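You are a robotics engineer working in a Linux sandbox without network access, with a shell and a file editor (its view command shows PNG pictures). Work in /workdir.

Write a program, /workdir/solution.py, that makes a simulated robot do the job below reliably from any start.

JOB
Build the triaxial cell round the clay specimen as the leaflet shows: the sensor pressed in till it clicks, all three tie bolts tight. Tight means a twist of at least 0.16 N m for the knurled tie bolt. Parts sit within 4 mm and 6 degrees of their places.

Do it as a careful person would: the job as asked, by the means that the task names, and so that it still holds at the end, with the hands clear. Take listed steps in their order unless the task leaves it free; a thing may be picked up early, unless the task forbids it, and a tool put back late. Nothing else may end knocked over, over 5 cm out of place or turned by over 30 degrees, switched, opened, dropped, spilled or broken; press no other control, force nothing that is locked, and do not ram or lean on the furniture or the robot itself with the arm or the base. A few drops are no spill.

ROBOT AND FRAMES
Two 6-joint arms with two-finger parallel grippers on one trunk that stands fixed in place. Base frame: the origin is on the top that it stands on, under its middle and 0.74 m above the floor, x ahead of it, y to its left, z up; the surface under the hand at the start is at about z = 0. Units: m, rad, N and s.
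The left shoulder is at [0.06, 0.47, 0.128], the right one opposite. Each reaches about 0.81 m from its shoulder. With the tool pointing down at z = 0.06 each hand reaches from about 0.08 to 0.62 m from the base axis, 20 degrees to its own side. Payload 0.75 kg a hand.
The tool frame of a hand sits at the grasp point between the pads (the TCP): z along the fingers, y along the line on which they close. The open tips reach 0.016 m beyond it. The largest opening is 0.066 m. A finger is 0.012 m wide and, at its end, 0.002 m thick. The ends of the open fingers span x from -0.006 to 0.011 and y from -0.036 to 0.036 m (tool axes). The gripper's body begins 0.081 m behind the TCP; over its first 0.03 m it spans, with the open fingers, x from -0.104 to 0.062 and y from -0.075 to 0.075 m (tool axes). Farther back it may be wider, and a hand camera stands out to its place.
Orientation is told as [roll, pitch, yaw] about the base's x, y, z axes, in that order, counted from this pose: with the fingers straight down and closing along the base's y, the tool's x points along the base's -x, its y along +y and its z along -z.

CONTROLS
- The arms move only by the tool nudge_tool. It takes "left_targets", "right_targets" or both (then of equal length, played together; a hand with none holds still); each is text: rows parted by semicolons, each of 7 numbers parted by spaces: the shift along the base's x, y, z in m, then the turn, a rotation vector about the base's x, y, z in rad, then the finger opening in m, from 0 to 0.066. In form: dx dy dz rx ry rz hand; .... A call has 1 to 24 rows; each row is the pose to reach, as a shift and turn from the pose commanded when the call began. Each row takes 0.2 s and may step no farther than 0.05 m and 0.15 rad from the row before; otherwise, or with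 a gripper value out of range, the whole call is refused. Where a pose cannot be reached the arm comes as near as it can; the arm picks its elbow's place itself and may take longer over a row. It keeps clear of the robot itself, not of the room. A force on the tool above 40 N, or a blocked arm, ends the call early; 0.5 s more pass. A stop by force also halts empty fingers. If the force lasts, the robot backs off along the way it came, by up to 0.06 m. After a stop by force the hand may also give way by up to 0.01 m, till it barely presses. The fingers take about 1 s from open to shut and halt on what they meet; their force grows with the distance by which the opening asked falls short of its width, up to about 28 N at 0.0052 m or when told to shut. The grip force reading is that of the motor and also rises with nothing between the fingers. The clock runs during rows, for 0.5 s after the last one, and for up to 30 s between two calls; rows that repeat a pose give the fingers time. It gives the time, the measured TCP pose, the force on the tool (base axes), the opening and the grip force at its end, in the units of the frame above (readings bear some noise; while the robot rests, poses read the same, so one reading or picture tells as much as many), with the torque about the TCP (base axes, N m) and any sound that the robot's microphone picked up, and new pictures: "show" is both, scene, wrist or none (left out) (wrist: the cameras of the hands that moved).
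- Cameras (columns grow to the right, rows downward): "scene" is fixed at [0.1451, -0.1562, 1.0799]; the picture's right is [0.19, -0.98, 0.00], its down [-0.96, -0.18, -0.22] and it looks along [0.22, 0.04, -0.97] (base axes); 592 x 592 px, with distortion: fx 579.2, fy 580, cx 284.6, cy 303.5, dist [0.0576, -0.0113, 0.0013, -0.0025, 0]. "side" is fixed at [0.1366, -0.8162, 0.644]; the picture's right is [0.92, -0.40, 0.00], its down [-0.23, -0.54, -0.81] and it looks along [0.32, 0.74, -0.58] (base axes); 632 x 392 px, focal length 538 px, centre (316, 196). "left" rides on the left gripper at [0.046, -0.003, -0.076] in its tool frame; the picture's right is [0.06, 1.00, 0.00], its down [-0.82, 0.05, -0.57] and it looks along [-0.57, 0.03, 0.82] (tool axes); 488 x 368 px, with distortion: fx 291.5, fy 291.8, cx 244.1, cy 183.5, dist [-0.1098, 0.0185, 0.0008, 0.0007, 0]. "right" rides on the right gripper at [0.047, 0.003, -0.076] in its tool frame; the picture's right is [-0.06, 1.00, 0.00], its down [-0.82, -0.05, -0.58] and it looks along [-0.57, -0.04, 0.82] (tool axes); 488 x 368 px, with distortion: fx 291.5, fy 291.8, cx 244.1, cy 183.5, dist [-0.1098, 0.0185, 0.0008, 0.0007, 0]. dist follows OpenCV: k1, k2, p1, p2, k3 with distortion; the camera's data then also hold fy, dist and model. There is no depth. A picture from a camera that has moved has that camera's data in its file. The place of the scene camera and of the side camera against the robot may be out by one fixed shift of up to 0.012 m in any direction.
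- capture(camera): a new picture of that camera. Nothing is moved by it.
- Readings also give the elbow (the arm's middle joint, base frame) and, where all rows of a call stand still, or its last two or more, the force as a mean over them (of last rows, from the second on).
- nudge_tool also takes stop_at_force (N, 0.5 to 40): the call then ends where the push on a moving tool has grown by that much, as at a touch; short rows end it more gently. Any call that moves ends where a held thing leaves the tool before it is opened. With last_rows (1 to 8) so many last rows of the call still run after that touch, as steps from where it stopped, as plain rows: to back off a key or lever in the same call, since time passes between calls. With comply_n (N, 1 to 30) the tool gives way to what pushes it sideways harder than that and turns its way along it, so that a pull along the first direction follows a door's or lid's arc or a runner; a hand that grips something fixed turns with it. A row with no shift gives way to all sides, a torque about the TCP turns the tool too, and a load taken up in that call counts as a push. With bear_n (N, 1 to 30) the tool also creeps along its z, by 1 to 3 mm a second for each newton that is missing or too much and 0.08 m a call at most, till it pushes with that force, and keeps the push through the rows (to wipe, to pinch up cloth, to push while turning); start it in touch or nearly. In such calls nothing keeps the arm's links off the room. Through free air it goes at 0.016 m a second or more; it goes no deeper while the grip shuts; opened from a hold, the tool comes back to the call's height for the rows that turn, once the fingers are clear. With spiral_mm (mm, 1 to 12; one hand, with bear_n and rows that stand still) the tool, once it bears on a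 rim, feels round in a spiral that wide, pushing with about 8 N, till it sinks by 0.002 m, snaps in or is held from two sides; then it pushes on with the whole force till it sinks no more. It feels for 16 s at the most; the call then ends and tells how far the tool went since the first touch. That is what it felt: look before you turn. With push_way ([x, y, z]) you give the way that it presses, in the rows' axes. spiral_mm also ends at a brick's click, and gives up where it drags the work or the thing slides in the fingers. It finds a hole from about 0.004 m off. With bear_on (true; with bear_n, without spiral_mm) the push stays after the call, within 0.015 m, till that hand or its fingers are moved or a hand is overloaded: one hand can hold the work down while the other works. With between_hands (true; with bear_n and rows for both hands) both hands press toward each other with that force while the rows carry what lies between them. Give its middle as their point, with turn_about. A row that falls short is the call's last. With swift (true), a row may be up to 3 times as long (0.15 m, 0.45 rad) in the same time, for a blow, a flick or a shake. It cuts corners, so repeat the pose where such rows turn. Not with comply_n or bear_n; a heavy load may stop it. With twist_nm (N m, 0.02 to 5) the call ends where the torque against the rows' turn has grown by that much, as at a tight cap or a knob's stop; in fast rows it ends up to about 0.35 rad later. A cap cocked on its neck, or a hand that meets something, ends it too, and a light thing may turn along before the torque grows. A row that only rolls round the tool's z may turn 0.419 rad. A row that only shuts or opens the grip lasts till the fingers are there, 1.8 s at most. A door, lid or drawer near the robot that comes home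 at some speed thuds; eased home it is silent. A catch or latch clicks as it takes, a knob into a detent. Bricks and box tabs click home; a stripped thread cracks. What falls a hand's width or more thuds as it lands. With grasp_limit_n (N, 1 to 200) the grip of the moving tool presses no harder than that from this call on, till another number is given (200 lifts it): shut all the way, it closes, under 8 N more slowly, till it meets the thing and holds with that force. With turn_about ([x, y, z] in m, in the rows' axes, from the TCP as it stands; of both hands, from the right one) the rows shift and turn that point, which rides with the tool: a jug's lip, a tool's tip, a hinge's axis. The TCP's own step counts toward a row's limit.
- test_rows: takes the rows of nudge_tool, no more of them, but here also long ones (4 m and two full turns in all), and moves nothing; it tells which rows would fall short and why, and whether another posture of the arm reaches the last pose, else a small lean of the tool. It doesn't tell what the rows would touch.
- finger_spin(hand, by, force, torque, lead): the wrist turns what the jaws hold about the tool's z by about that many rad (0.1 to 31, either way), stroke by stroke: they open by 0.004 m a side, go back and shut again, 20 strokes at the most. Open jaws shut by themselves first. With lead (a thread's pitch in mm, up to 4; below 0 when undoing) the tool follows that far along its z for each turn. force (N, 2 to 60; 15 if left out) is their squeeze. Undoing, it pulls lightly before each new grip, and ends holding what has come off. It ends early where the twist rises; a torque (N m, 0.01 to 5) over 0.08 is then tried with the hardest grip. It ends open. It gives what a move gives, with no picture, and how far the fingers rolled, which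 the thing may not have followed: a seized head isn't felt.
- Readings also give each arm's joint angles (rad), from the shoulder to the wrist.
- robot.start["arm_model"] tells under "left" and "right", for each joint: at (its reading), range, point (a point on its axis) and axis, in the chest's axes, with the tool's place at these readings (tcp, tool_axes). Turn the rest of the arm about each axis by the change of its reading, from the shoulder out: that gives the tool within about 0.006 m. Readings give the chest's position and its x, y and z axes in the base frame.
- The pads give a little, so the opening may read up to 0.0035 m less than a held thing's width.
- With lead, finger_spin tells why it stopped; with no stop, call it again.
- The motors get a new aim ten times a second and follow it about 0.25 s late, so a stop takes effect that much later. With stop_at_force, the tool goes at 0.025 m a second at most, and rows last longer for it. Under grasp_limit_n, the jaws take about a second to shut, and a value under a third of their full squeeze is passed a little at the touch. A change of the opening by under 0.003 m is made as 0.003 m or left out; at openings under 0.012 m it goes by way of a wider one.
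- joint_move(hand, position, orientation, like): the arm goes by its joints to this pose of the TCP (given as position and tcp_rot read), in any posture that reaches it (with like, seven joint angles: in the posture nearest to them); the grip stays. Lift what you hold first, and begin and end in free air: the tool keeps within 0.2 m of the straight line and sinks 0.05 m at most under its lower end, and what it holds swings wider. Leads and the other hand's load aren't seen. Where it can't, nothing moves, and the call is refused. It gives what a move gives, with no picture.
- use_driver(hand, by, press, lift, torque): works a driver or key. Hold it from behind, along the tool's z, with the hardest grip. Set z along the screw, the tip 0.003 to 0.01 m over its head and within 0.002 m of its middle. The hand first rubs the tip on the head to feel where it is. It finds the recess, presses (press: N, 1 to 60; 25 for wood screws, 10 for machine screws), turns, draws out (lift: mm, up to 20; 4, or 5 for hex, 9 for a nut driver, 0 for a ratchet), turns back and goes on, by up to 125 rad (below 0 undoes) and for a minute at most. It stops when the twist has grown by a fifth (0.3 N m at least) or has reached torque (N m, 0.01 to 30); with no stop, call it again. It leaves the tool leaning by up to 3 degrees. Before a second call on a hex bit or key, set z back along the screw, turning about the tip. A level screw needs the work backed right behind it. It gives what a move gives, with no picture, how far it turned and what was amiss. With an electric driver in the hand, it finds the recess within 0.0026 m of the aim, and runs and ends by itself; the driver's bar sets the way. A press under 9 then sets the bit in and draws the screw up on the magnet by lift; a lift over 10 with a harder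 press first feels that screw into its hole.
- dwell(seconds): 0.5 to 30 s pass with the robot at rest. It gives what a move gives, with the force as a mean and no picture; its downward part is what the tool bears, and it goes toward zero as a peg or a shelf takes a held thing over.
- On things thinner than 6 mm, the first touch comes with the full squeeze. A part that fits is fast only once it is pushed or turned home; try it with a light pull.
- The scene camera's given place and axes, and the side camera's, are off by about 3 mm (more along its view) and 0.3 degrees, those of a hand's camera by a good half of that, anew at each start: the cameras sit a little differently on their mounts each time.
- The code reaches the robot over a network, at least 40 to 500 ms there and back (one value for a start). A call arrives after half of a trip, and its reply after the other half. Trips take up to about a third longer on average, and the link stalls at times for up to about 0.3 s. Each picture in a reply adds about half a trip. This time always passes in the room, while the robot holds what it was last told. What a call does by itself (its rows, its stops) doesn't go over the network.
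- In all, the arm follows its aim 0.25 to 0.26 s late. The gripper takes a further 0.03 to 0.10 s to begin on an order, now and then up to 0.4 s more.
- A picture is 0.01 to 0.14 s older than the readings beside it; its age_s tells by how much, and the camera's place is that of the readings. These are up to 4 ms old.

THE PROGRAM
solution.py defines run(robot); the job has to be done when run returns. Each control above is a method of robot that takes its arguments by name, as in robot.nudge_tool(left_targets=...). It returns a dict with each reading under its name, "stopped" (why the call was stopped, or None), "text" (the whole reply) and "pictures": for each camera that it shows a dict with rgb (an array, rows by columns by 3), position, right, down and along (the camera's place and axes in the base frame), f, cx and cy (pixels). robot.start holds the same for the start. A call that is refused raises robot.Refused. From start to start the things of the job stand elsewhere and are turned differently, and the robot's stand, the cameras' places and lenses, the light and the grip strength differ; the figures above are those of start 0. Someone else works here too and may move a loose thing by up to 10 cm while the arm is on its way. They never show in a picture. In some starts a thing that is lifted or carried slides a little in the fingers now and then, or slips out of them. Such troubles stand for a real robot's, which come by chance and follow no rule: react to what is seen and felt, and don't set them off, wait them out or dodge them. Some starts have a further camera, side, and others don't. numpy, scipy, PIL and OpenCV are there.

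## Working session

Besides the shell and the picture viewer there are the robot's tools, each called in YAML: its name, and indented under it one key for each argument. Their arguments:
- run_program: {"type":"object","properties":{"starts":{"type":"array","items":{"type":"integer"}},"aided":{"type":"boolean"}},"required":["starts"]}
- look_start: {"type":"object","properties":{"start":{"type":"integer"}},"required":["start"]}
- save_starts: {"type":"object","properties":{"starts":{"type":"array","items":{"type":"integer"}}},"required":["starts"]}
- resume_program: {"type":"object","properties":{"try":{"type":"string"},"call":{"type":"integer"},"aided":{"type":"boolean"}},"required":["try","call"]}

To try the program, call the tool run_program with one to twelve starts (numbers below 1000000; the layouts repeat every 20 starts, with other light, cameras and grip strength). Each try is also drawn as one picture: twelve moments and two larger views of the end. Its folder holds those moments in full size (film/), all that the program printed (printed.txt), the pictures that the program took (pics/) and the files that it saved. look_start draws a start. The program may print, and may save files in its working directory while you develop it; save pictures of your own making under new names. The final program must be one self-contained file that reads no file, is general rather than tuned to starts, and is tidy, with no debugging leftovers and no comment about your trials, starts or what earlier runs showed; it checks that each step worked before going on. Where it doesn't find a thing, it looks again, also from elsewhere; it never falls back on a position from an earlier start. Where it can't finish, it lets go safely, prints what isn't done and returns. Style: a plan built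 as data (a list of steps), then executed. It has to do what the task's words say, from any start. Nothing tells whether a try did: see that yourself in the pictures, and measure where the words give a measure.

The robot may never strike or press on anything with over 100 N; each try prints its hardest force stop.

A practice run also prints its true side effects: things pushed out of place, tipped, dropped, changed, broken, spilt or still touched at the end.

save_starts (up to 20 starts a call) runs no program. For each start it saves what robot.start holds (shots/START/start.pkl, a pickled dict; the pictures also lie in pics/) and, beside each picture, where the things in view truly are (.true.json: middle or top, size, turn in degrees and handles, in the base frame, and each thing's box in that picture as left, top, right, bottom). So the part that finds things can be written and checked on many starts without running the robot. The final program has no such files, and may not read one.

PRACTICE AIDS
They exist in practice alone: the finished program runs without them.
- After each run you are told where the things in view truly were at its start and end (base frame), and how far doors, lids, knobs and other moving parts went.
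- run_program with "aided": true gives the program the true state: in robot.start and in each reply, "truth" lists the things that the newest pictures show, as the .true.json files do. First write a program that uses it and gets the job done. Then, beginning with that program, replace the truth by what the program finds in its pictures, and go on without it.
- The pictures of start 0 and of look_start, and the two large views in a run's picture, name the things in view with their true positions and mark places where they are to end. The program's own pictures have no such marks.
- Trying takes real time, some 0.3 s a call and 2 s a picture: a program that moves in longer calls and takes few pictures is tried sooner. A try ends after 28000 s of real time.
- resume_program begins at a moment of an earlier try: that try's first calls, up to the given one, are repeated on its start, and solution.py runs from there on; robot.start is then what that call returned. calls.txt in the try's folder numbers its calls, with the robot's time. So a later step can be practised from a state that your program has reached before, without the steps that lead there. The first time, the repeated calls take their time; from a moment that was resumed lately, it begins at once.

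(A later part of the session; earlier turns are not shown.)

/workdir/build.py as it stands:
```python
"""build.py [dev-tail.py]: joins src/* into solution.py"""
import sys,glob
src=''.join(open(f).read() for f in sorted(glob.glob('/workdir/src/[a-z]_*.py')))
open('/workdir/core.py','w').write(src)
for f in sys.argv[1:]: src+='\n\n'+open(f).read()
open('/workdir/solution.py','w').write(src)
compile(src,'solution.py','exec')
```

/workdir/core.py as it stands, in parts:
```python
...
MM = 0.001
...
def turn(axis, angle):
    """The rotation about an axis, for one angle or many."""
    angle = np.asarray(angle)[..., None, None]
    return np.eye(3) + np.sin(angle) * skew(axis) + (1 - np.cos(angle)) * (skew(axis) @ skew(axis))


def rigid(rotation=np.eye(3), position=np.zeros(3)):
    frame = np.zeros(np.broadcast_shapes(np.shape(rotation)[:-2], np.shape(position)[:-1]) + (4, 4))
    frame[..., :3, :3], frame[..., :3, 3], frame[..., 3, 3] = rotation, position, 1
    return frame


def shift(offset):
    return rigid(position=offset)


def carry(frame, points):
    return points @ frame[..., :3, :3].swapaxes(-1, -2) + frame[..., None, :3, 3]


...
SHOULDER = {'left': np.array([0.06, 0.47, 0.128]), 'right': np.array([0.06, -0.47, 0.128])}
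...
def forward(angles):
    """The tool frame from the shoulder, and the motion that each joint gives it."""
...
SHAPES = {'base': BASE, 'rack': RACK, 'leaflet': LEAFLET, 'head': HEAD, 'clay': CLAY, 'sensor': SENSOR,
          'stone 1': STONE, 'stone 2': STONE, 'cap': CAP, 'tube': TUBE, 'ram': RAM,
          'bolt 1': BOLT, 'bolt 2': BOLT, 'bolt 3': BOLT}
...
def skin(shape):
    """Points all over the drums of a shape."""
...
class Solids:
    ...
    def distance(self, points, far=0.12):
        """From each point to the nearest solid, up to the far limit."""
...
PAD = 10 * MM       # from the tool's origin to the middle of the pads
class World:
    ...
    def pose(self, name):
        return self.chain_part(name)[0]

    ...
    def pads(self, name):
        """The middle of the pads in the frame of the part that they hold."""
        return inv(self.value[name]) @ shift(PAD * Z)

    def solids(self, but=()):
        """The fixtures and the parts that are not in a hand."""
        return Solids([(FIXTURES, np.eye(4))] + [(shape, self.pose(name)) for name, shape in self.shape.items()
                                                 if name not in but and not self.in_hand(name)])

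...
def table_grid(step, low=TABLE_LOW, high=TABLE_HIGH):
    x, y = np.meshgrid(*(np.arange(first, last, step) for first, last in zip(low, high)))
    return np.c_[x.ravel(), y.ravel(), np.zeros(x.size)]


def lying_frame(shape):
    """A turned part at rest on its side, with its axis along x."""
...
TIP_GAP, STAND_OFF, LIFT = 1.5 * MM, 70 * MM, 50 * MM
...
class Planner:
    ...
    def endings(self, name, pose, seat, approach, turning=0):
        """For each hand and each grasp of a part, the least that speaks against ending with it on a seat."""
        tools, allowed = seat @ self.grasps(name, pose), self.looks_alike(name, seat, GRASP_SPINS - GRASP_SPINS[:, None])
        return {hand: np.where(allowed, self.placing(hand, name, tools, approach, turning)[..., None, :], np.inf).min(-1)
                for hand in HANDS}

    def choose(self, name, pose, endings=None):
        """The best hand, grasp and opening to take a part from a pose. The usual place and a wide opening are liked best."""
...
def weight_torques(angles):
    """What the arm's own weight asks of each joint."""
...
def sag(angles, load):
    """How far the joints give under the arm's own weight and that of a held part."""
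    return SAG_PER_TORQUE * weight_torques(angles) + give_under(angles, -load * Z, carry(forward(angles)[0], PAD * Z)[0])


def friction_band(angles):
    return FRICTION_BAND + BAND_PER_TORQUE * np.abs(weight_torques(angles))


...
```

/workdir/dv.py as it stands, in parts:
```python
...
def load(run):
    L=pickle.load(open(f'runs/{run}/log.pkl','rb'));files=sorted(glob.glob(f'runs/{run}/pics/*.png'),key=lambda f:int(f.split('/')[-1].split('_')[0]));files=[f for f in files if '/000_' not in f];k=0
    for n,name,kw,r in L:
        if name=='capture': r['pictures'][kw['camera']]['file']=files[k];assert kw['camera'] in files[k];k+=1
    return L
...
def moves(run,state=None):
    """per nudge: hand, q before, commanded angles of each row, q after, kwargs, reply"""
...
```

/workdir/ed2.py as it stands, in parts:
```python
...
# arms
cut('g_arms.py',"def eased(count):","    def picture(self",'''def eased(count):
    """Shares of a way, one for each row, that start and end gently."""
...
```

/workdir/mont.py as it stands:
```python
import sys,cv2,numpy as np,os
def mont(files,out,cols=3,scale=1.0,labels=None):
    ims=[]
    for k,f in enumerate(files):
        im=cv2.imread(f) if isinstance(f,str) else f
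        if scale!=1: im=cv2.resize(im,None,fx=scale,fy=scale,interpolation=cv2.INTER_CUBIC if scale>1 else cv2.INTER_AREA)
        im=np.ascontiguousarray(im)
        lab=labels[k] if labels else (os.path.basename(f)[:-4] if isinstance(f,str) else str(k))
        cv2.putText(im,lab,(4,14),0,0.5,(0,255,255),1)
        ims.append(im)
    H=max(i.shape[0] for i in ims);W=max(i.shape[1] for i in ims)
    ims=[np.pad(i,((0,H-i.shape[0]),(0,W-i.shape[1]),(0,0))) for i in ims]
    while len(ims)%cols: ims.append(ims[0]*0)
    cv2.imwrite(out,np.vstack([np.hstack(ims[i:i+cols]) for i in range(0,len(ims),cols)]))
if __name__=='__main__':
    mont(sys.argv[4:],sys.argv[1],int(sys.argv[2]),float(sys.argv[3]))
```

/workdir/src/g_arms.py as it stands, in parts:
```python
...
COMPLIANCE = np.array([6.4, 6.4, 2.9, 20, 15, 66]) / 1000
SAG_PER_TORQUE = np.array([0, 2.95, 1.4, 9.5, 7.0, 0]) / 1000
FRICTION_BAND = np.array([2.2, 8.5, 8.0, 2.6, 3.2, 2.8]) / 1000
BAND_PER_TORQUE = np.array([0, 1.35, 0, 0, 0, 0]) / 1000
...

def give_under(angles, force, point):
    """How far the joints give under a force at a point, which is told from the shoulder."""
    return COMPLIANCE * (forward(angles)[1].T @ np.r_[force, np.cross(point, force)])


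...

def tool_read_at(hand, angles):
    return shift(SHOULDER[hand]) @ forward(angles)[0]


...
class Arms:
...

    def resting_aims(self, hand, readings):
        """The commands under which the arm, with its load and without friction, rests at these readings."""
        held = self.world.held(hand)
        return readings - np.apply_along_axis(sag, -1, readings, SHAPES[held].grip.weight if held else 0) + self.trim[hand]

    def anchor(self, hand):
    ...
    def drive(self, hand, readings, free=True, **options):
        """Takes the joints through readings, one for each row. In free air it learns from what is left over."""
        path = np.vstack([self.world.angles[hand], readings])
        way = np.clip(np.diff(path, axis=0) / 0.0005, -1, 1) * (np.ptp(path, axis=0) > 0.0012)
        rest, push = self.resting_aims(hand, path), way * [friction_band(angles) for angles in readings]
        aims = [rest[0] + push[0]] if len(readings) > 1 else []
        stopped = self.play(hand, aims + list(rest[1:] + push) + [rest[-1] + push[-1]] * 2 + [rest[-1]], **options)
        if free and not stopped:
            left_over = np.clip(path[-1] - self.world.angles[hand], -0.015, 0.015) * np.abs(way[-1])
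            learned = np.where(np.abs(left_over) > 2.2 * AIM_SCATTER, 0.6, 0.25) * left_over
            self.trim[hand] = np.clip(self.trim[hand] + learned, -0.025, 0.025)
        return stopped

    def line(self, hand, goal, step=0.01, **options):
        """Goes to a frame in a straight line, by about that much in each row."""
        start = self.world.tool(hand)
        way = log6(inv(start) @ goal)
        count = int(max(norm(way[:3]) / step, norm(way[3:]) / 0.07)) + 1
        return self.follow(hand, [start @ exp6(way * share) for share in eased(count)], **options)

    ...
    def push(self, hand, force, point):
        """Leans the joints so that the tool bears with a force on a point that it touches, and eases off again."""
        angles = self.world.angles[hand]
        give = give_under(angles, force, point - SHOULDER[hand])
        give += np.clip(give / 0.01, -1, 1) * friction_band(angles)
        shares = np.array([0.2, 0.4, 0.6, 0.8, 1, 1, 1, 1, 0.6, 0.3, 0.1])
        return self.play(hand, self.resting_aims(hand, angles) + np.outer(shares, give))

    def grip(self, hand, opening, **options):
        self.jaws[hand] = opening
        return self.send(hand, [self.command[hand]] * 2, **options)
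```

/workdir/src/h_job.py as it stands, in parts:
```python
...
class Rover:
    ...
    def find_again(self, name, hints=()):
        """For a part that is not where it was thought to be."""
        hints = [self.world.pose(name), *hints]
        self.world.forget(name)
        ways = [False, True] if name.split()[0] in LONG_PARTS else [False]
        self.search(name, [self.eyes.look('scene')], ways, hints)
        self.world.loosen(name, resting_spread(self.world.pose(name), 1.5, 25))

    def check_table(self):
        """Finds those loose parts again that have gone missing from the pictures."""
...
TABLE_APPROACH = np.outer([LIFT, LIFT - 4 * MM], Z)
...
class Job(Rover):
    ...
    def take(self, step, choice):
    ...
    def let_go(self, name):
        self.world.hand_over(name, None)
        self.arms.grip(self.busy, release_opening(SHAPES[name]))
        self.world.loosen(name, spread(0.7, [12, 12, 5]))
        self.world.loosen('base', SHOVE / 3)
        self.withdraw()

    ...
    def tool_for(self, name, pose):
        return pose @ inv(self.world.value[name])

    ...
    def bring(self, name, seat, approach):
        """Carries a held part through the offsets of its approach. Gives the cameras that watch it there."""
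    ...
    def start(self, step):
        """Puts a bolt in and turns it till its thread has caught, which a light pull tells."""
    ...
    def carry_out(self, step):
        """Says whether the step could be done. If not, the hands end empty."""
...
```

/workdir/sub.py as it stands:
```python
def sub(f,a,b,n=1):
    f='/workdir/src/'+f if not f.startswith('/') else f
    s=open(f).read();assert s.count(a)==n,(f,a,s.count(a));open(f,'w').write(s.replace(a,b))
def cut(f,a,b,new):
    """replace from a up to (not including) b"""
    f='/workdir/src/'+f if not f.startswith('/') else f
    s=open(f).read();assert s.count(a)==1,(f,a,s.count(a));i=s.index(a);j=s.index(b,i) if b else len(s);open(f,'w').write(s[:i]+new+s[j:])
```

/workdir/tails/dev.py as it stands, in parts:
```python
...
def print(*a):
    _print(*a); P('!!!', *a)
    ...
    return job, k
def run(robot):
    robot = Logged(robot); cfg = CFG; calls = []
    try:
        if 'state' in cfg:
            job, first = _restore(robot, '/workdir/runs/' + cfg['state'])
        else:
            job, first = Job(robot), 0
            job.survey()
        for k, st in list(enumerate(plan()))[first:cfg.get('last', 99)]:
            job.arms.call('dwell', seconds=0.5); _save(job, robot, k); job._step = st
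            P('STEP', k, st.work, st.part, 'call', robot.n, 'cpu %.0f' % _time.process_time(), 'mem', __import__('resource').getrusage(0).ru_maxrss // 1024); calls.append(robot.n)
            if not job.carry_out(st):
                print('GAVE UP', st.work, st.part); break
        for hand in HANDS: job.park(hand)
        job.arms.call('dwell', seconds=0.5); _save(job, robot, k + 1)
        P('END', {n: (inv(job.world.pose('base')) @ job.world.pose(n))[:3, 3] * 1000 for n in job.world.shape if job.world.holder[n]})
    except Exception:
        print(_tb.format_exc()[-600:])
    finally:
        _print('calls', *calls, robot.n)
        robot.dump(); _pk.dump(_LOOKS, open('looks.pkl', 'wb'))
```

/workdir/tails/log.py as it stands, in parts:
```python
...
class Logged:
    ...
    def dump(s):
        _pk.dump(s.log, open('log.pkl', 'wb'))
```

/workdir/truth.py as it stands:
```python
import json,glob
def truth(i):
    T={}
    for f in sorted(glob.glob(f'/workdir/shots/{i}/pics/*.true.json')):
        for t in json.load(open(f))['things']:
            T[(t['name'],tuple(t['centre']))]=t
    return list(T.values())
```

```bash
cd /workdir; sed -n '/STEP 6/,/STEP 7/p' runs/028_start400/dev.txt | cut -c1-130; python3 - <<'EOF'
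from dv import *
np.set_printoptions(precision=3)
for n,h,q0,C,q1,kw,r in moves('028_start400'):
    if 326<=n<=362 and h=='left': print(n,'q0',q0,'cmd-q0 mid',(C[-2]-q0)*1000,'end',(C[-1]-q0)*1000,'dq',(q1-q0)*1000,r['left_ft_force'])
EOF
```

```text
STEP 6 fit head call 309 cpu 44 mem 242
  310 look scene ok: be hd sr te rm b1 b2 b3  
TAKE head left cost 2.9 o50 [29.  52.5]
  312 move l 39 rows t=590 miss [-1.4  0.1 -1.8] 
  313 look left ok: hd  
  314 move l 5 rows t=593 miss [-0.6 -0.6 -1.2] 
  315 look left ok: hd  
  316 move l 3 rows t=595 miss [-0.2  1.9  0.3] tz -0.23 
  317 look left ok: hd  
  318 move l 1 rows t=598 miss [0.4 1.4 0.7] tz 0.15 
  319 move l 1 rows t=599 miss [1.  1.3 0.5] tz 0.25 
  320 move l 1 rows t=601 miss [0.6 1.5 0.3] tz 0.09 
  321 grip l 0 -> 27.599999999999998 32.7 
  322 move l 6 rows t=605 miss [-0.6 -0.  -3.9] tz 0.17 
  323 look left ok: hd  
     offset head [  27.5  395.9 -104.1] lean 0.6 
     in hand vs plan [ 0.3  0.7 -0.6 -1.3 -2.7 -5.8]
  324 move r 9 rows t=609 miss [-0.4  0.3  1.7] 
  326 move l 33 rows t=619 miss [-0.7 -0.4  6.8] 
  327 look left ok: hd  
  328 look right ok: be hd te b1  
     offset head [-0.2 -1.1 40.6] lean 0.7 
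  329 move l 3 rows t=622 miss [ 0.1 -1.9 -2.9] 
  330 look left ok: hd  
  331 look right ok: be hd te b1  
     offset head [ 0.2 -1.9 19.3] lean 0.2 
  332 move l 1 rows t=625 miss [ 0.1 -1.8 -7.9] 
  333 move l 2 rows t=627 miss [ 0.2  0.  -9.9] 
  335 move l 2 rows t=629 miss [  0.1   0.6 -11.6] stopped in row 5 (left hand): the force on the tool passed its limit at 40 N (t
  336 look left ok: hd  
  337 look right ok: be hd te b1  
     offset head [-0.4  1.   1.3] lean 1.1 
  338 move l 2 rows t=632 miss [ 0.5  0.3 -6.1] 
  340 move l 1 rows t=635 miss [ 1.   0.4 -8.8] stopped in row 3 (left hand): the force on the tool passed its limit at 40 N (the 
  341 look left ok: hd  
  342 look right ok: be hd te b1  
     offset head [0.5 0.7 4.2] lean 0.6 
  343 move l 2 rows t=638 miss [ 0.7 -0.1 -7.1] 
  344 move l 2 rows t=640 miss [ 0.7  1.1 -5.4] 
  345 move l 1 rows t=641 miss [ 0.2  0.9 -2. ] 
  346 look left ok: hd  
  347 look right ok: be hd te b1  
     offset head [ 0.3  1.  11.3] lean 0.3 
     LOWER
  349 move l 3 rows t=645 miss [-0.1  2.3  5.8] tz 0.00 stopped in row 3 (left hand): the force on the tool passed its limit at 40
  350 look left ok: hd  
  351 look right ok: be hd te b1  
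     offset head [-0.3  2.9  4.4] lean 1.0 
  353 move l 2 rows t=649 miss [-1.2  1.7  8. ] tz 0.00 stopped in row 4 (left hand): the force on the tool passed its limit at 40
  354 look left ok: hd  
  355 look right ok: be hd te b1  
     offset head [-1.1  1.9  2.9] lean 0.6 
  356 move l 2 rows t=652 miss [-0.2  0.3  5.4] tz 0.03 
  357 move l 1 rows t=653 miss [ 0.4  1.8 11.8] 
  358 move l 2 rows t=655 miss [ 0.2 -0.2 14. ] 
  359 move l 2 rows t=657 miss [1.7 1.3 2.3] 
  360 look left ok: hd  
  361 look right ok: be hd te b1  
     offset head [ 1.7  0.6 14. ] lean 0.9 
  362 move l 1 rows t=660 miss [0.5 2.2 3.4] 
  363 move l 1 rows t=661 miss [-0.1  1.3  6.1] 
  364 move l 1 rows t=663 miss [ 0.1 -0.8  2.3] 
  365 look left ok: hd  
  366 look right ok: be hd te b1  
     offset head [ 0.3 -1.1 15.3] lean 0.3 
  367 move l 1 rows t=666 miss [-0.   0.4 -2.2] 
  368 move l 1 rows t=668 miss [ 0.4 -0.4  2.4] 
  369 move l 1 rows t=669 miss [ 0.7 -0.5  5.8] 
  370 look left ok: hd  
  371 look right ok: be hd te b1  
     offset head [ 1.2 -0.8 18.6] lean 0.6 
  372 move l 3 rows t=672 miss [ 0.1  0.2 -4.6] tz -0.03 
  373 move l 1 rows t=674 miss [ 0.3 -0.4  1.5] tz -0.05 
  374 look left ok: hd  
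  375 look right ok: be hd te b1  
     offset head [ 0.2 -0.5  0.1] lean 0.3 
  376 grip l 42 -> 41.6 0.0 
  377 move l 7 rows t=680 miss [-0.2 -0.7 -7.2] 
  378 look left ok: hd b2 b3  
  379 look right ok: be hd te b1  
     offset head [ 0.2 -0.3 -0. ] lean 0.1 
STEP 7 start bolt 1 call 380 cpu 48 mem 242
326 q0 [-0.956  0.592  0.972  0.314  0.742 -0.426] cmd-q0 mid [ -52.769  162.553 -332.071 -245.955   16.054  344.213] end [ -50.569  139.665 -324.07  -243.354   12.853  341.412] dq [ -52.034  181.179 -326.23  -240.474   34.486  340.229] [-12.5, 18.9, -11.2]
329 q0 [-1.008  0.773  0.646  0.073  0.777 -0.086] cmd-q0 mid [  2.205 -74.074  74.75    1.414 -71.246  -4.412] end [  2.207 -51.217  66.755  -1.187 -68.048  -1.61 ] dq [  1.017   0.01   66.075  -1.578 -56.038  -0.126] [-9.5, 13.6, -10.7]
332 q0 [-1.007  0.773  0.712  0.072  0.721 -0.086] cmd-q0 mid [  1.213 -82.762  47.573   6.753 -47.456  -8.696] end [  1.212 -59.912  39.572   4.155 -44.255  -5.898] dq [  0.511  -0.254  43.887   0.787 -36.936  -1.049] [4.1, -5.8, -5.7]
333 q0 [-1.007  0.773  0.756  0.073  0.684 -0.087] cmd-q0 mid [  0.642 -89.056 -13.292   9.707   1.184  -9.   ] end [  0.642 -66.207  -5.289   7.107  -2.017  -6.199] dq [ 0.064 -1.122  3.736  6.6    7.799 -4.22 ] [15.6, -25.7, -0.9]
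334 q0 [-1.007  0.772  0.759  0.079  0.691 -0.091] cmd-q0 mid [  0.555 -93.807 -21.096   0.434  -9.556  -2.255] end [  0.555 -70.955 -13.096   0.435  -9.555  -2.257] dq [ 0.262 -1.042  1.929 -0.498  1.479  1.352] [-11.3, 17.9, -7.6]
338 q0 [-1.006  0.771  0.764  0.079  0.691 -0.091] cmd-q0 mid [  0.196 -93.257 -25.925   1.252  -5.867  -5.695] end [  0.196 -70.402 -17.928   1.251  -9.065  -2.895] dq [  0.691  -1.927 -10.715  -1.831   4.438  -0.277] [17.2, -26.2, -0.3]
339 q0 [-1.006  0.769  0.753  0.077  0.695 -0.091] cmd-q0 mid [ -2.719 -95.633  -7.558   5.702 -17.424  -5.778] end [ -0.518 -72.778  -7.561   3.102 -14.223  -2.977] dq [-0.211 -1.217  7.427  1.793 -6.719 -1.919] [-1.8, 3.6, -3.3]
343 q0 [-1.006  0.768  0.764  0.08   0.684 -0.093] cmd-q0 mid [ -0.629 -94.382 -27.448   0.431   0.611  -1.484] end [ -0.631 -71.526 -19.446   0.434  -2.59   -1.487] dq [ 0.141 -2.774  3.325 -3.656 -7.498  1.853] [18.3, -28.8, -0.2]
344 q0 [-1.005  0.766  0.768  0.076  0.677 -0.091] cmd-q0 mid [ -2.999 -92.353 -39.825   6.706  17.089  -6.141] end [ -0.798 -69.496 -31.825   4.105  13.89   -3.34 ] dq [ 0.087 -1.74  -4.884  4.068 11.072 -2.895] [6.2, -8.7, -8.2]
345 q0 [-1.005  0.764  0.763  0.08   0.688 -0.094] cmd-q0 mid [ -3.519 -90.911 -41.792  -0.145   7.278  -0.17 ] end [ -1.319 -68.047 -33.806  -0.145   4.086  -0.169] dq [-1.465 -1.602 -7.273  2.872  6.967 -2.795] [2.0, -0.4, -9.5]
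348 q0 [-1.007  0.762  0.756  0.083  0.695 -0.097] cmd-q0 mid [ -0.14  -93.257  36.754   4.166 -58.505  -6.683] end [ -0.141 -70.413  28.752   2.006 -55.303  -3.883] dq [ 0.289 -1.495 22.247  2.692 -6.11  -2.433] [-12.0, 19.1, -9.2]
352 q0 [-1.007  0.761  0.775  0.086  0.689 -0.1  ] cmd-q0 mid [ -0.406 -92.049  29.773   0.646 -64.513  -6.349] end [ -0.406 -69.21   21.781   0.645 -61.316  -3.549] dq [  0.049  -1.697  15.976  -2.435 -17.217  -1.427] [-2.9, 4.1, -3.2]
356 q0 [-1.007  0.756  0.791  0.08   0.673 -0.1  ] cmd-q0 mid [  0.482 -40.57  -70.711  -5.181  37.547   5.009] end [  0.481 -63.402 -62.709  -2.579  34.345   2.207] dq [  0.486  -1.722 -45.374  -4.935  40.81    3.185] [10.3, -16.9, -2.6]
357 q0 [-1.007  0.754  0.745  0.075  0.714 -0.096] cmd-q0 mid [ -3.37  -33.4   -22.924  10.331 -17.98   -0.909] end [ -1.168 -56.267 -22.921   7.729 -14.783  -0.907] dq [ -0.617  -0.211 -14.026  11.396   2.021  -3.469] [-1.6, 1.4, -8.8]
358 q0 [-1.007  0.754  0.731  0.086  0.716 -0.1  ] cmd-q0 mid [ -0.713 -26.65   -1.271  -7.442 -28.867   5.493] end [ -0.713 -49.515  -9.276  -4.842 -25.665   2.693] dq [  0.271  -0.27   -0.142  -9.573 -13.113  10.623] [-2.4, 1.5, -5.4]
359 q0 [-1.007  0.754  0.731  0.077  0.703 -0.089] cmd-q0 mid [ -0.94  -19.582   7.099   8.532 -16.149 -12.271] end [ -0.941 -42.447  -0.904   5.933 -12.949  -9.473] dq [  1.642   0.368  33.303   8.847 -23.676 -10.191] [11.4, -18.8, 2.1]
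362 q0 [-1.005  0.754  0.764  0.085  0.679 -0.099] cmd-q0 mid [ -4.446 -11.041 -59.708  -6.194  31.524   3.981] end [ -2.246 -33.917 -51.708  -3.594  28.324   1.181] dq [ -0.261  -0.65  -10.475  -1.798  20.602   1.389] [2.1, -3.6, -2.6]
```

```bash
cd /workdir; cat > t30.py <<'EOF'
from dv import *
import re,sys
np.set_printoptions(precision=1)
R=[]
for run in sorted(r.split('/')[1] for p in('026','027','028') for r in glob.glob(f'runs/{p}_*')):
    txt=open(f'runs/{run}/dev.txt').read()
    free={int(m[1]) for m in re.finditer(r'^  (\d+) move [lr] \d+ rows t=\d+ miss \[[^]]*\] $',txt,re.M)}
    held={};cur={'left':0,'right':0};name=None
    ev=[]
    for l in txt.split('\n'):
        m=re.match(r'TAKE (\w+)',l)
        if m: name=m[1]
        m=re.match(r'  (\d+) grip ([lr]) (\d+)',l)
        if m and name: ev.append((int(m[1]),m[2],{'head':3,'clay':1,'tube':.8,'bolt':.8,'sensor':.5}.get(name,.3)*(m[3]=='0')))
    for n,h,q0,C,q1,kw,r in moves(run):
        if n not in free or len(C)<3 or r['stopped']: continue
        w=([0]+[e[2] for e in ev if e[0]<n and e[1]==h[0]])[-1]
        way=np.sign(np.round((C[-2]-C[-1])*1000/1.0))
        R.append(np.r_[int(run[-3:]),h=='left',n,w,q1,q1-q0,way,C[-2],weight_torques(q1),sag(q1,w),friction_band(q1),C[-1]])
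pickle.dump(np.array(R),open('v/drives.pkl','wb'))
EOF
python3 t30.py; cat > t31.py <<'EOF'
from dv import *
R=pickle.load(open('v/drives.pkl','rb'));st,left,n,w=R[:,:4].T;q,dq,way,C,tq,sg,band,E=(R[:,4+6*k:10+6*k] for k in range(8))
for j in (1,2):
    ok=(way[:,j]*dq[:,j]>0.004)
    lag=(C[:,j]+sg[:,j]-q[:,j])*1000   # + : short going up in angle
    print('joint',j)
    T=np.abs(tq[:,j]);qs=np.percentile(T[ok],[0,20,40,60,80,92,97,100])
    for lo,hi in zip(qs,qs[1:]):
      for heavy in (0,1):
        s=ok&(T>=lo)&(T<=hi)&((w>2)==heavy);p,m=lag[s&(way[:,j]>0)],lag[s&(way[:,j]<0)]
        if len(p)>2 and len(m)>2: print('  T %.1f-%.1f h%d n %d/%d band %.1f (model %.1f) mid %.1f sd %.1f %.1f'%(lo,hi,heavy,len(p),len(m),(np.median(p)-np.median(m))/2,band[s,j].mean()*1000,(np.median(p)+np.median(m))/2,p.std(),m.std()))
    out=[]
    for s0 in sorted(set(st)):
      for l in (0,1):
        s=ok&(st==s0)&(left==l);e=lag-way[:,j]*band[:,j]*1000;p,m=e[s&(way[:,j]>0)],e[s&(way[:,j]<0)]
        out.append('%d%s %.0f/%.0f'%(s0,'rl'[l],(np.median(p)-np.median(m))/2,(np.median(p)+np.median(m))/2))
    print(' | '.join(out))
EOF
python3 t31.py
```

```text
joint 1
  T 0.4-6.1 h0 n 451/749 band 13.6 (model 14.0) mid -0.7 sd 3.7 3.3
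  T 6.1-7.4 h0 n 536/664 band 17.4 (model 17.8) mid 0.1 sd 3.2 3.5
  T 7.4-8.1 h0 n 721/475 band 19.1 (model 19.1) mid 0.3 sd 3.2 4.2
  T 8.1-8.7 h0 n 913/287 band 19.6 (model 19.8) mid 0.0 sd 3.3 4.1
  T 8.7-9.3 h0 n 540/162 band 20.5 (model 20.6) mid 0.4 sd 3.9 4.3
  T 8.7-9.3 h1 n 11/7 band 23.6 (model 20.6) mid -0.7 sd 2.2 1.7
  T 9.3-9.9 h0 n 213/64 band 20.9 (model 21.5) mid 1.0 sd 4.1 3.2
  T 9.3-9.9 h1 n 13/10 band 25.9 (model 21.6) mid -1.3 sd 5.3 5.5
  T 9.9-11.0 h0 n 142/21 band 21.7 (model 22.2) mid 3.1 sd 3.7 4.2
  T 9.9-11.0 h1 n 12/5 band 24.7 (model 22.2) mid 1.8 sd 3.3 5.3
300r -1/-2 | 300l 0/-1 | 301r -1/-0 | 301l -1/0 | 302r -0/5 | 302l -1/0 | 303r -1/0 | 303l -1/1 | 304r 1/-1 | 304l 1/-0 | 305r -1/0 | 305l -0/1 | 306r 1/0 | 306l 1/1 | 307r 1/0 | 307l 0/-2 | 308r 0/-1 | 308l -1/0 | 309r -0/1 | 309l -1/1 | 310r -1/1 | 310l -0/-0 | 311r -0/1 | 311l -1/0 | 312r 1/2 | 312l 2/0 | 313r 1/1 | 313l -1/-1 | 314r 1/-1 | 314l -2/1 | 315r 0/0 | 315l 1/-1 | 316r -1/-0 | 316l -1/-1 | 317r 1/1 | 317l 1/-1 | 318r 0/1 | 318l -1/-0 | 319r 0/-0 | 319l 1/-0 | 320r -1/-1 | 320l -1/-1 | 322r -1/1 | 322l -0/1 | 330r -0/1 | 330l 1/1 | 334r 1/-1 | 334l -2/-0 | 400r -1/-1 | 400l 1/-1 | 406r 0/1 | 406l -1/-4 | 407r 1/2 | 407l 1/-0 | 409r -0/1 | 409l -1/0 | 414r 1/0 | 414l -2/-0 | 416r -0/-0 | 416l 0/0 | 417r 1/1 | 417l 0/-0 | 418r 1/0 | 418l -0/0 | 434r 0/0 | 434l -2/1 | 438r -0/-1 | 438l -1/-0 | 454r 1/-2 | 454l -2/0 | 458r 1/-1 | 458l -1/-1
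joint 2
  T 2.2-4.2 h0 n 807/552 band 6.8 (model 8.0) mid -0.3 sd 3.5 4.4
  T 4.2-4.3 h0 n 912/447 band 7.0 (model 8.0) mid -0.7 sd 4.3 5.3
  T 4.3-4.4 h0 n 552/806 band 7.1 (model 8.0) mid -0.4 sd 4.6 5.2
  T 4.4-4.5 h0 n 547/798 band 7.2 (model 8.0) mid -0.6 sd 4.8 5.6
  T 4.5-4.7 h0 n 276/493 band 6.5 (model 8.0) mid 0.2 sd 5.1 5.4
  T 4.5-4.7 h1 n 25/21 band 5.5 (model 8.0) mid 0.1 sd 4.5 4.1
  T 4.7-4.8 h0 n 177/128 band 7.9 (model 8.0) mid -1.9 sd 5.8 7.1
  T 4.7-4.8 h1 n 17/18 band 5.8 (model 8.0) mid -4.1 sd 7.6 9.4
  T 4.8-4.9 h0 n 102/39 band 6.5 (model 8.0) mid -0.1 sd 5.9 5.9
  T 4.8-4.9 h1 n 31/32 band 7.6 (model 8.0) mid -1.6 sd 7.7 10.6
300r -2/1 | 300l -2/0 | 301r -2/-1 | 301l -0/-0 | 302r 4/-8 | 302l -2/-0 | 303r -0/-0 | 303l -2/-2 | 304r -1/3 | 304l 0/0 | 305r -2/-3 | 305l -1/-2 | 306r 1/0 | 306l -0/-1 | 307r 1/-2 | 307l -2/2 | 308r -0/-3 | 308l -2/1 | 309r -0/-1 | 309l -1/-3 | 310r 0/-1 | 310l -0/0 | 311r -2/-2 | 311l -2/1 | 312r 1/-2 | 312l -1/-1 | 313r 0/-2 | 313l -3/1 | 314r -1/-2 | 314l -3/-0 | 315r -2/-1 | 315l -2/3 | 316r -0/0 | 316l -1/-0 | 317r 0/-2 | 317l -1/-0 | 318r -1/-3 | 318l -2/0 | 319r -2/0 | 319l -2/1 | 320r -1/2 | 320l -1/0 | 322r -1/-0 | 322l -2/0 | 330r 0/-1 | 330l -1/-1 | 334r -2/2 | 334l -1/-0 | 400r -1/2 | 400l -1/-0 | 406r -1/-1 | 406l -2/2 | 407r 0/-3 | 407l -2/1 | 409r -1/-2 | 409l -1/-1 | 414r -1/-0 | 414l -2/0 | 416r -2/0 | 416l 1/-1 | 417r -1/-1 | 417l -2/-0 | 418r -1/-0 | 418l -2/1 | 434r -2/-1 | 434l -2/-3 | 438r -1/-1 | 438l -1/0 | 454r -2/3 | 454l -2/-1 | 458r -1/1 | 458l -3/2
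```

```bash
cd /workdir; for r in 026_start300 027_start320; do sed -n '/STEP 6/,/STEP 7/p' runs/$r/dev.txt | grep -v "look " | cut -c1-100 | sed -n '10,60p'; done; grep -B6 -A3 "force on the tool" runs/027_start317/dev.txt | grep -v "look " | cut -c1-130;  sed -n '/STEP 2/,/STEP 3/p' runs/028_start400/dev.txt | grep -v "look " | cut -c1-100
```

```text
  273 grip l 0 -> 27.5 33.7 
  274 move l 5 rows t=480 miss [-0.8  2.  -6.5] tz -0.08 
     offset head [  28.3  396.3 -106. ] lean 0.6 
     in hand vs plan [ 0.3  0.7 -0.   3.9 -2.9  0.3]
  276 move r 12 rows t=484 miss [ 0.8 -0.7  1.2] 
  278 move l 33 rows t=493 miss [ 1.4 -0.2 -9. ] 
     offset head [ 1.4  0.1 24.7] lean 0.9 
     offset head [ 1.4  0.  24.7] lean 0.9 
  284 move l 2 rows t=496 miss [  0.3   0.7 -12.4] stopped in row 5 (left hand): the force on the to
     offset head [0.1 1.3 0.2] lean 1.1 
  287 move l 2 rows t=498 miss [  0.3  -0.1 -11.8] 
  288 move l 2 rows t=500 miss [-0.   1.4 -7.9] 
  289 move l 2 rows t=502 miss [ 0.6  0.5 -2.9] 
     offset head [ 0.7  0.4 10.1] lean 0.2 
  292 move l 1 rows t=504 miss [0.6 0.4 1.8] 
     offset head [ 0.8  0.3 14.8] lean 0.3 
     LOWER
  295 move l 4 rows t=506 miss [ 0.3 -0.2  1.9] tz 0.01 
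     offset head [ 0.5 -0.2  0.3] lean 0.3 
  298 grip l 42 -> 41.6 0.1 
  299 move l 8 rows t=511 miss [-1.3  0.3 16.5] 
     offset head [ 0.4 -0.6  0.3] lean 0.0 
STEP 7 start bolt 1 call 302 cpu 63 mem 244
     offset head [  26.3  398.  -102.6] lean 0.7 
     in hand vs plan [-0.1  0.   0.1  2.5  4.8 -3.4]
  276 move r 12 rows t=490 miss [0.5 0.2 1.9] 
  278 move l 33 rows t=499 miss [-0.7 -0.   7.6] 
     offset head [-0.2 -0.5 40.8] lean 0.6 
  281 move l 3 rows t=501 miss [ 0.7 -0.4 -5.8] 
  282 move l 1 rows t=503 miss [ 0.8  0.  -1.3] 
     offset head [ 1.1  0.  20.2] lean 0.0 
  285 move l 2 rows t=505 miss [-0.2 -0.7 -8.6] 
  286 move l 2 rows t=507 miss [-0.1 -0.1 -5.6] 
  287 move l 1 rows t=508 miss [ 1.   0.9 -8.2] 
     offset head [0.9 1.4 4.5] lean 0.6 
  290 move l 2 rows t=511 miss [ 2.   0.9 -0.7] 
  292 move l 1 rows t=513 miss [ 0.4  0.7 -4.7] stopped in row 4 (left hand): the force on the tool 
     offset head [0.6 1.2 8.3] lean 0.6 
  295 move l 1 rows t=514 miss [ 0.5  0.4 -0.7] 
     offset head [ 0.3  0.6 12. ] lean 0.2 
     LOWER
  298 move l 3 rows t=517 miss [ 0.4 -1.2  3.2] tz -0.02 
     offset head [ 0.6 -1.2  1.4] lean 0.4 
  301 grip l 42 -> 41.6 0.0 
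  302 move l 8 rows t=522 miss [-1.   1.  11.3] 
     offset head [ 1.  -1.5  9.1] lean 1.2 UNSEEN
!!! fit head: the head is not to be seen on its seat
!!! find again head 304
  306 move r 12 rows t=527 miss [-0.8 -0.9  1.8] 
     FOUND head [ 462.8 -123.7  149.8] lean 0
TAKE head right cost 1.4 o50 [ 5.5 22.5]
  310 move l 28 rows t=536 miss [-0.4 -0.7  2.8] 
  311 move r 7 rows t=539 miss [ 0.1  0.6 -0.8] 
  313 move r 5 rows t=542 miss [-0.1  1.1 -1.6] 
  315 move r 1 rows t=543 miss [-0.4  0.4  0.4] 
  316 move r 3 rows t=545 miss [-0.3  0.8 -1. ] tz -0.03 
  318 grip r 0 -> 27.5 32.4 
  319 move r 2 rows t=549 miss [1.  0.6 0.9] tz 0.01 
  320 move r 2 rows t=550 miss [0.8 0.4 1. ] tz 0.04 
     offset head [ 1.4 -0.2 22.9] lean 0.3 
     in hand vs plan [ 0.3  0.2  1.1 -2.2  1.6 -1.3]
  323 move l 31 rows t=559 miss [-0.6 -0.5  3.1] 
  324 move r 2 rows t=561 miss [ 0.6 -0.3  0.1] 
     offset head [ 1.2 -0.2 34.7] lean 0.1 
  327 move r 2 rows t=564 miss [ 0.2  0.6 -1.1] 
     offset head [ 0.3  0.3 20.7] lean 0.2 
  330 move r 2 rows t=566 miss [0.  0.1 0.8] 
     offset head [ 0.2  0.1 13.7] lean 0.2 
     LOWER
  333 move r 4 rows t=568 miss [0.  0.2 2.1] tz -0.01 
     offset head [0.3 0.2 0.6] lean 0.2 
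  336 grip r 42 -> 41.6 0.1 
  337 move r 7 rows t=573 miss [0.1 0.6 1.7] 
     offset head [0.1 0.  0.5] lean 0.2 
  832 move r 13 rows t=1944 miss [-0.3  0.4 -0.3] 
     offset bolt 3 [0.1 0.4 0.7] lean 0.1 
  835 grip r 0 -> 27.0 24.1 
     circle -1.30 
  837 move r 16 rows t=1953 miss [  3.4 -12.6   1.2] tz 0.07 stopped in row 18 (right hand): the force on the tool passed its limi
  838 grip r 41 -> 40.9 0.0 
     circle 1.29 
  839 move r 13 rows t=1959 miss [ 1.   0.5 -0.3] 
STEP 2 stack clay call 113 cpu 27 mem 242
TAKE clay left cost 1.9 o57 [41.4 45. ]
  116 move l 35 rows t=260 miss [ 0.6 -0.  -2.3] 
  118 move l 4 rows t=263 miss [-0.4  0.4  1.1] 
  120 move l 4 rows t=266 miss [-1.1 -2.6  0.6] tz 0.09 
  122 move l 1 rows t=268 miss [-0.9 -1.4  0.7] tz 0.26 
  123 move l 1 rows t=269 miss [-2.   1.4 -1.1] tz -0.24 
  124 move l 1 rows t=271 miss [-1.3  0.   0. ] tz -0.13 
  125 grip l 0 -> 34.7 4.1 
  126 move l 6 rows t=276 miss [-0.2 -0.2 -0.5] tz -0.10 
     offset clay [-135.7  367.2   -1. ] lean 0.2 
     in hand vs plan [ 1.6  0.  -0.5  2.7 -1.7  0.2]
  129 move r 21 rows t=284 miss [0.1 0.5 0.7] 
  131 move l 38 rows t=294 miss [-0.6 -1.1  3. ] 
     offset clay [-0.8 -1.9 32.5] lean 0.4 
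  134 move l 3 rows t=297 miss [-0.3 -0.2  2.2] 
     offset clay [ 0.  -0.3 20.8] lean 0.2 
  137 move l 2 rows t=300 miss [-0.2 -1.8  1. ] 
  138 move l 1 rows t=302 miss [ 0.  -0.2 -4.1] 
  139 move l 1 rows t=304 miss [-1.1 -0.5 -4.3] 
     offset clay [-1.4 -0.5  3. ] lean 0.3 
  142 move l 1 rows t=306 miss [-1.3 -1.1  1.3] 
  143 move l 1 rows t=308 miss [-1.4  0.9 -2.3] 
  144 move l 1 rows t=310 miss [-0.9  1.2 -1.9] 
     offset clay [-1.3  1.1  6.5] lean 0.5 
  147 move l 1 rows t=312 miss [-0.3 -1.7  3.3] 
  148 move l 1 rows t=314 miss [-1.4  1.2 -4.1] 
  149 move l 1 rows t=315 miss [ 0.9 -1.7 10.9] 
     offset clay [ 1.8 -2.8 18.7] lean 1.2 
!!! stack clay: the clay cannot be held true to its seat
  152 move l 1 rows t=318 miss [ 0.7 -1.3  5.3] tz -0.03 
  154 move r 1 rows t=320 miss [-1.4 -0.4 -1.3] 
  155 move l 2 rows t=322 miss [ 0.9 -2.5  2.5] 
     offset clay [ 1.2 -3.1 31.9] lean 0.8 
  158 move l 2 rows t=325 miss [-0.7  1.   0.6] 
     offset clay [-0.3  0.4 19.7] lean 0.4 
  161 move l 2 rows t=328 miss [1.2 0.7 4.4] 
  162 move l 1 rows t=330 miss [1.8 0.7 3.2] 
  163 move l 1 rows t=332 miss [-0.4 -0.   0.6] 
     offset clay [-0.5 -0.3  8.4] lean 0.4 
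     LOWER
  166 move l 2 rows t=335 miss [0.2 0.2 5.5] tz 0.00 
     offset clay [ 0.3 -0.1  6.3] lean 0.3 
  169 move l 1 rows t=337 miss [ 1.  -2.  10.4] tz 0.03 
  170 move l 2 rows t=339 miss [ 0.2 -0.3 -1. ] 
     offset clay [-0.2 -0.6  5.8] lean 0.3 
  173 move l 2 rows t=342 miss [-0.2  0.4 -0.2] tz 0.00 
     offset clay [-0.   0.6  0.6] lean 0.0 
  176 grip l 49 -> 48.599999999999994 0.1 
  177 move l 8 rows t=348 miss [1.7 0.4 0.3] 
     offset clay [-0.2  0.6  0.6] lean 0.5 
STEP 3 stack stone 2 call 180 cpu 32 mem 242
```

```bash
cd /workdir; python3 - <<'EOF'
from sub import *
cut('g_arms.py', "def give_under(angles, force, point):", "def tool_read_at", '''def torques_under(angles, force, point=None):
    """What a force asks of each joint. Its point is told from the shoulder, or else lies between the pads."""
    tool, motions = forward(angles)
    return motions.T @ np.r_[force, np.cross(carry(tool, PAD * Z)[0] if point is None else point, force)]


def sag(angles, load):
    """How far the joints give under the arm's own weight and that of a held part."""
    return SAG_PER_TORQUE * weight_torques(angles) + COMPLIANCE * torques_under(angles, -load * Z)


def friction_band(angles, load):
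    return FRICTION_BAND + BAND_PER_TORQUE * np.abs(weight_torques(angles) + torques_under(angles, -load * Z))


''')
sub('g_arms.py', '''    def resting_aims(self, hand, readings):
        """The commands under which the arm, with its load and without friction, rests at these readings."""
        held = self.world.held(hand)
        return readings - np.apply_along_axis(sag, -1, readings, SHAPES[held].grip.weight if held else 0) + self.trim[hand]
''', '''    def load(self, hand):
        held = self.world.held(hand)
        return SHAPES[held].grip.weight if held else 0

    def resting_aims(self, hand, readings):
        """The commands under which the arm, with its load and without friction, rests at these readings."""
        return readings - np.apply_along_axis(sag, -1, readings, self.load(hand)) + self.trim[hand]
''')
sub('g_arms.py', "way * [friction_band(angles) for angles in readings]", "way * [friction_band(angles, self.load(hand)) for angles in readings]")
sub('g_arms.py', """        give = give_under(angles, force, point - SHOULDER[hand])
        give += np.clip(give / 0.01, -1, 1) * friction_band(angles)""", """        give = COMPLIANCE * torques_under(angles, force, point - SHOULDER[hand])
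        give += np.clip(give / 0.01, -1, 1) * friction_band(angles, self.load(hand))""")
sub('/workdir/tails/dev.py', """            if not job.carry_out(st):""", """            if cfg.get('lay'):
                if st.work == 'tighten': continue
                group = cfg['lay'][int(abs(robot.start['left_position'][1]) * 1e4) % len(cfg['lay'])]
                if st.part in group: _lay(job, st)
            if not job.carry_out(st):""")
sub('/workdir/tails/dev.py', """def run(robot):""", """def _lay(job, st):
    name, w, pl = st.part, job.world, job.planner
    job.check_table(); pose = w.pose(name); rng = np.random.default_rng(job.arms.robot.n)
    places = table_grid(0.03, (0.15, -0.42), (0.52, 0.4)); room = w.solids([name]).distance(places + 0.02 * Z, 0.15)
    score = np.minimum(room, 0.12) - 0.15 * norm(places - pose[:3, 3], axis=1)
    for place in places[np.argsort(-score)[:40:2]]:
        for heading in rng.permutation(12) * 0.52:
            spot = rigid(turn(Z, heading), place) @ lying_frame(SHAPES[name])
            if w.solids([name]).distance(carry(spot, skin(SHAPES[name]))).min() < 0.025: continue
            for yaw in rng.permutation(6) * 0.52:
                turned = pose @ rigid(turn(Z, yaw))
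                choice = pl.choose(name, turned, pl.endings(name, turned, spot, [LIFT * Z]))
                if choice.cost < 9:
                    w.value[name] = w.value[name] @ rigid(turn(Z, yaw)); print('LAY', name, place * 1000, 'heading %.0f' % np.degrees(heading))
                    try:
                        job.take(st, choice)
                        cameras = job.bring(name, lambda: spot, TABLE_APPROACH)
                        job.arms.line(job.busy, job.tool_for(name, shift(1 * MM * Z) @ spot), 0.005, free=False)
                        job.let_go(name)
                    except Trouble as t:
                        print('LAY trouble', t)
                        if job.busy: job.let_go(name)
                    near = shift(place + [0.03, -0.02, 0.03]); job.origin[name] = near; w.value[name] = near
                    try: job.find_again(name)
                    except Trouble as t: print('LAY', t)
                    return
    print('LAY impossible', name)
def run(robot):""")
EOF
grep -n "give_under\|friction_band" src/*.py sim.py | cut -c1-140; python3 build.py; timeout 550 python3 sim.py 6 2>&1 | tail -3 | cut -c1-200; ./mk "dict(cap=3000,lay=[('bolt 2','ram'),('bolt 1','ram'),('clay','ram'),('tube','bolt 3','ram')])"
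```

```text
src/g_arms.py:36:def friction_band(angles, load):
src/g_arms.py:137:        rest, push = self.resting_aims(hand, path), way * [friction_band(angles, self.load(hand)) for angles in readings]
src/g_arms.py:172:        give += np.clip(give / 0.01, -1, 1) * friction_band(angles, self.load(hand))
6 cpu36 rows2406s bend0.44 |se R0.3/o45/t-8 R1.8/o45/t38 |st R1.6/o57/t23 |cl L0.8/o57/t30 |st L1.9/o57/t30 |ca L2.0/o57/t30 |tu R1.7/o66/t38 |he L1.4/o50/t38 |bo R3.7/o49/t52 arc1.4 |bo R2.4/o49/t30 
```

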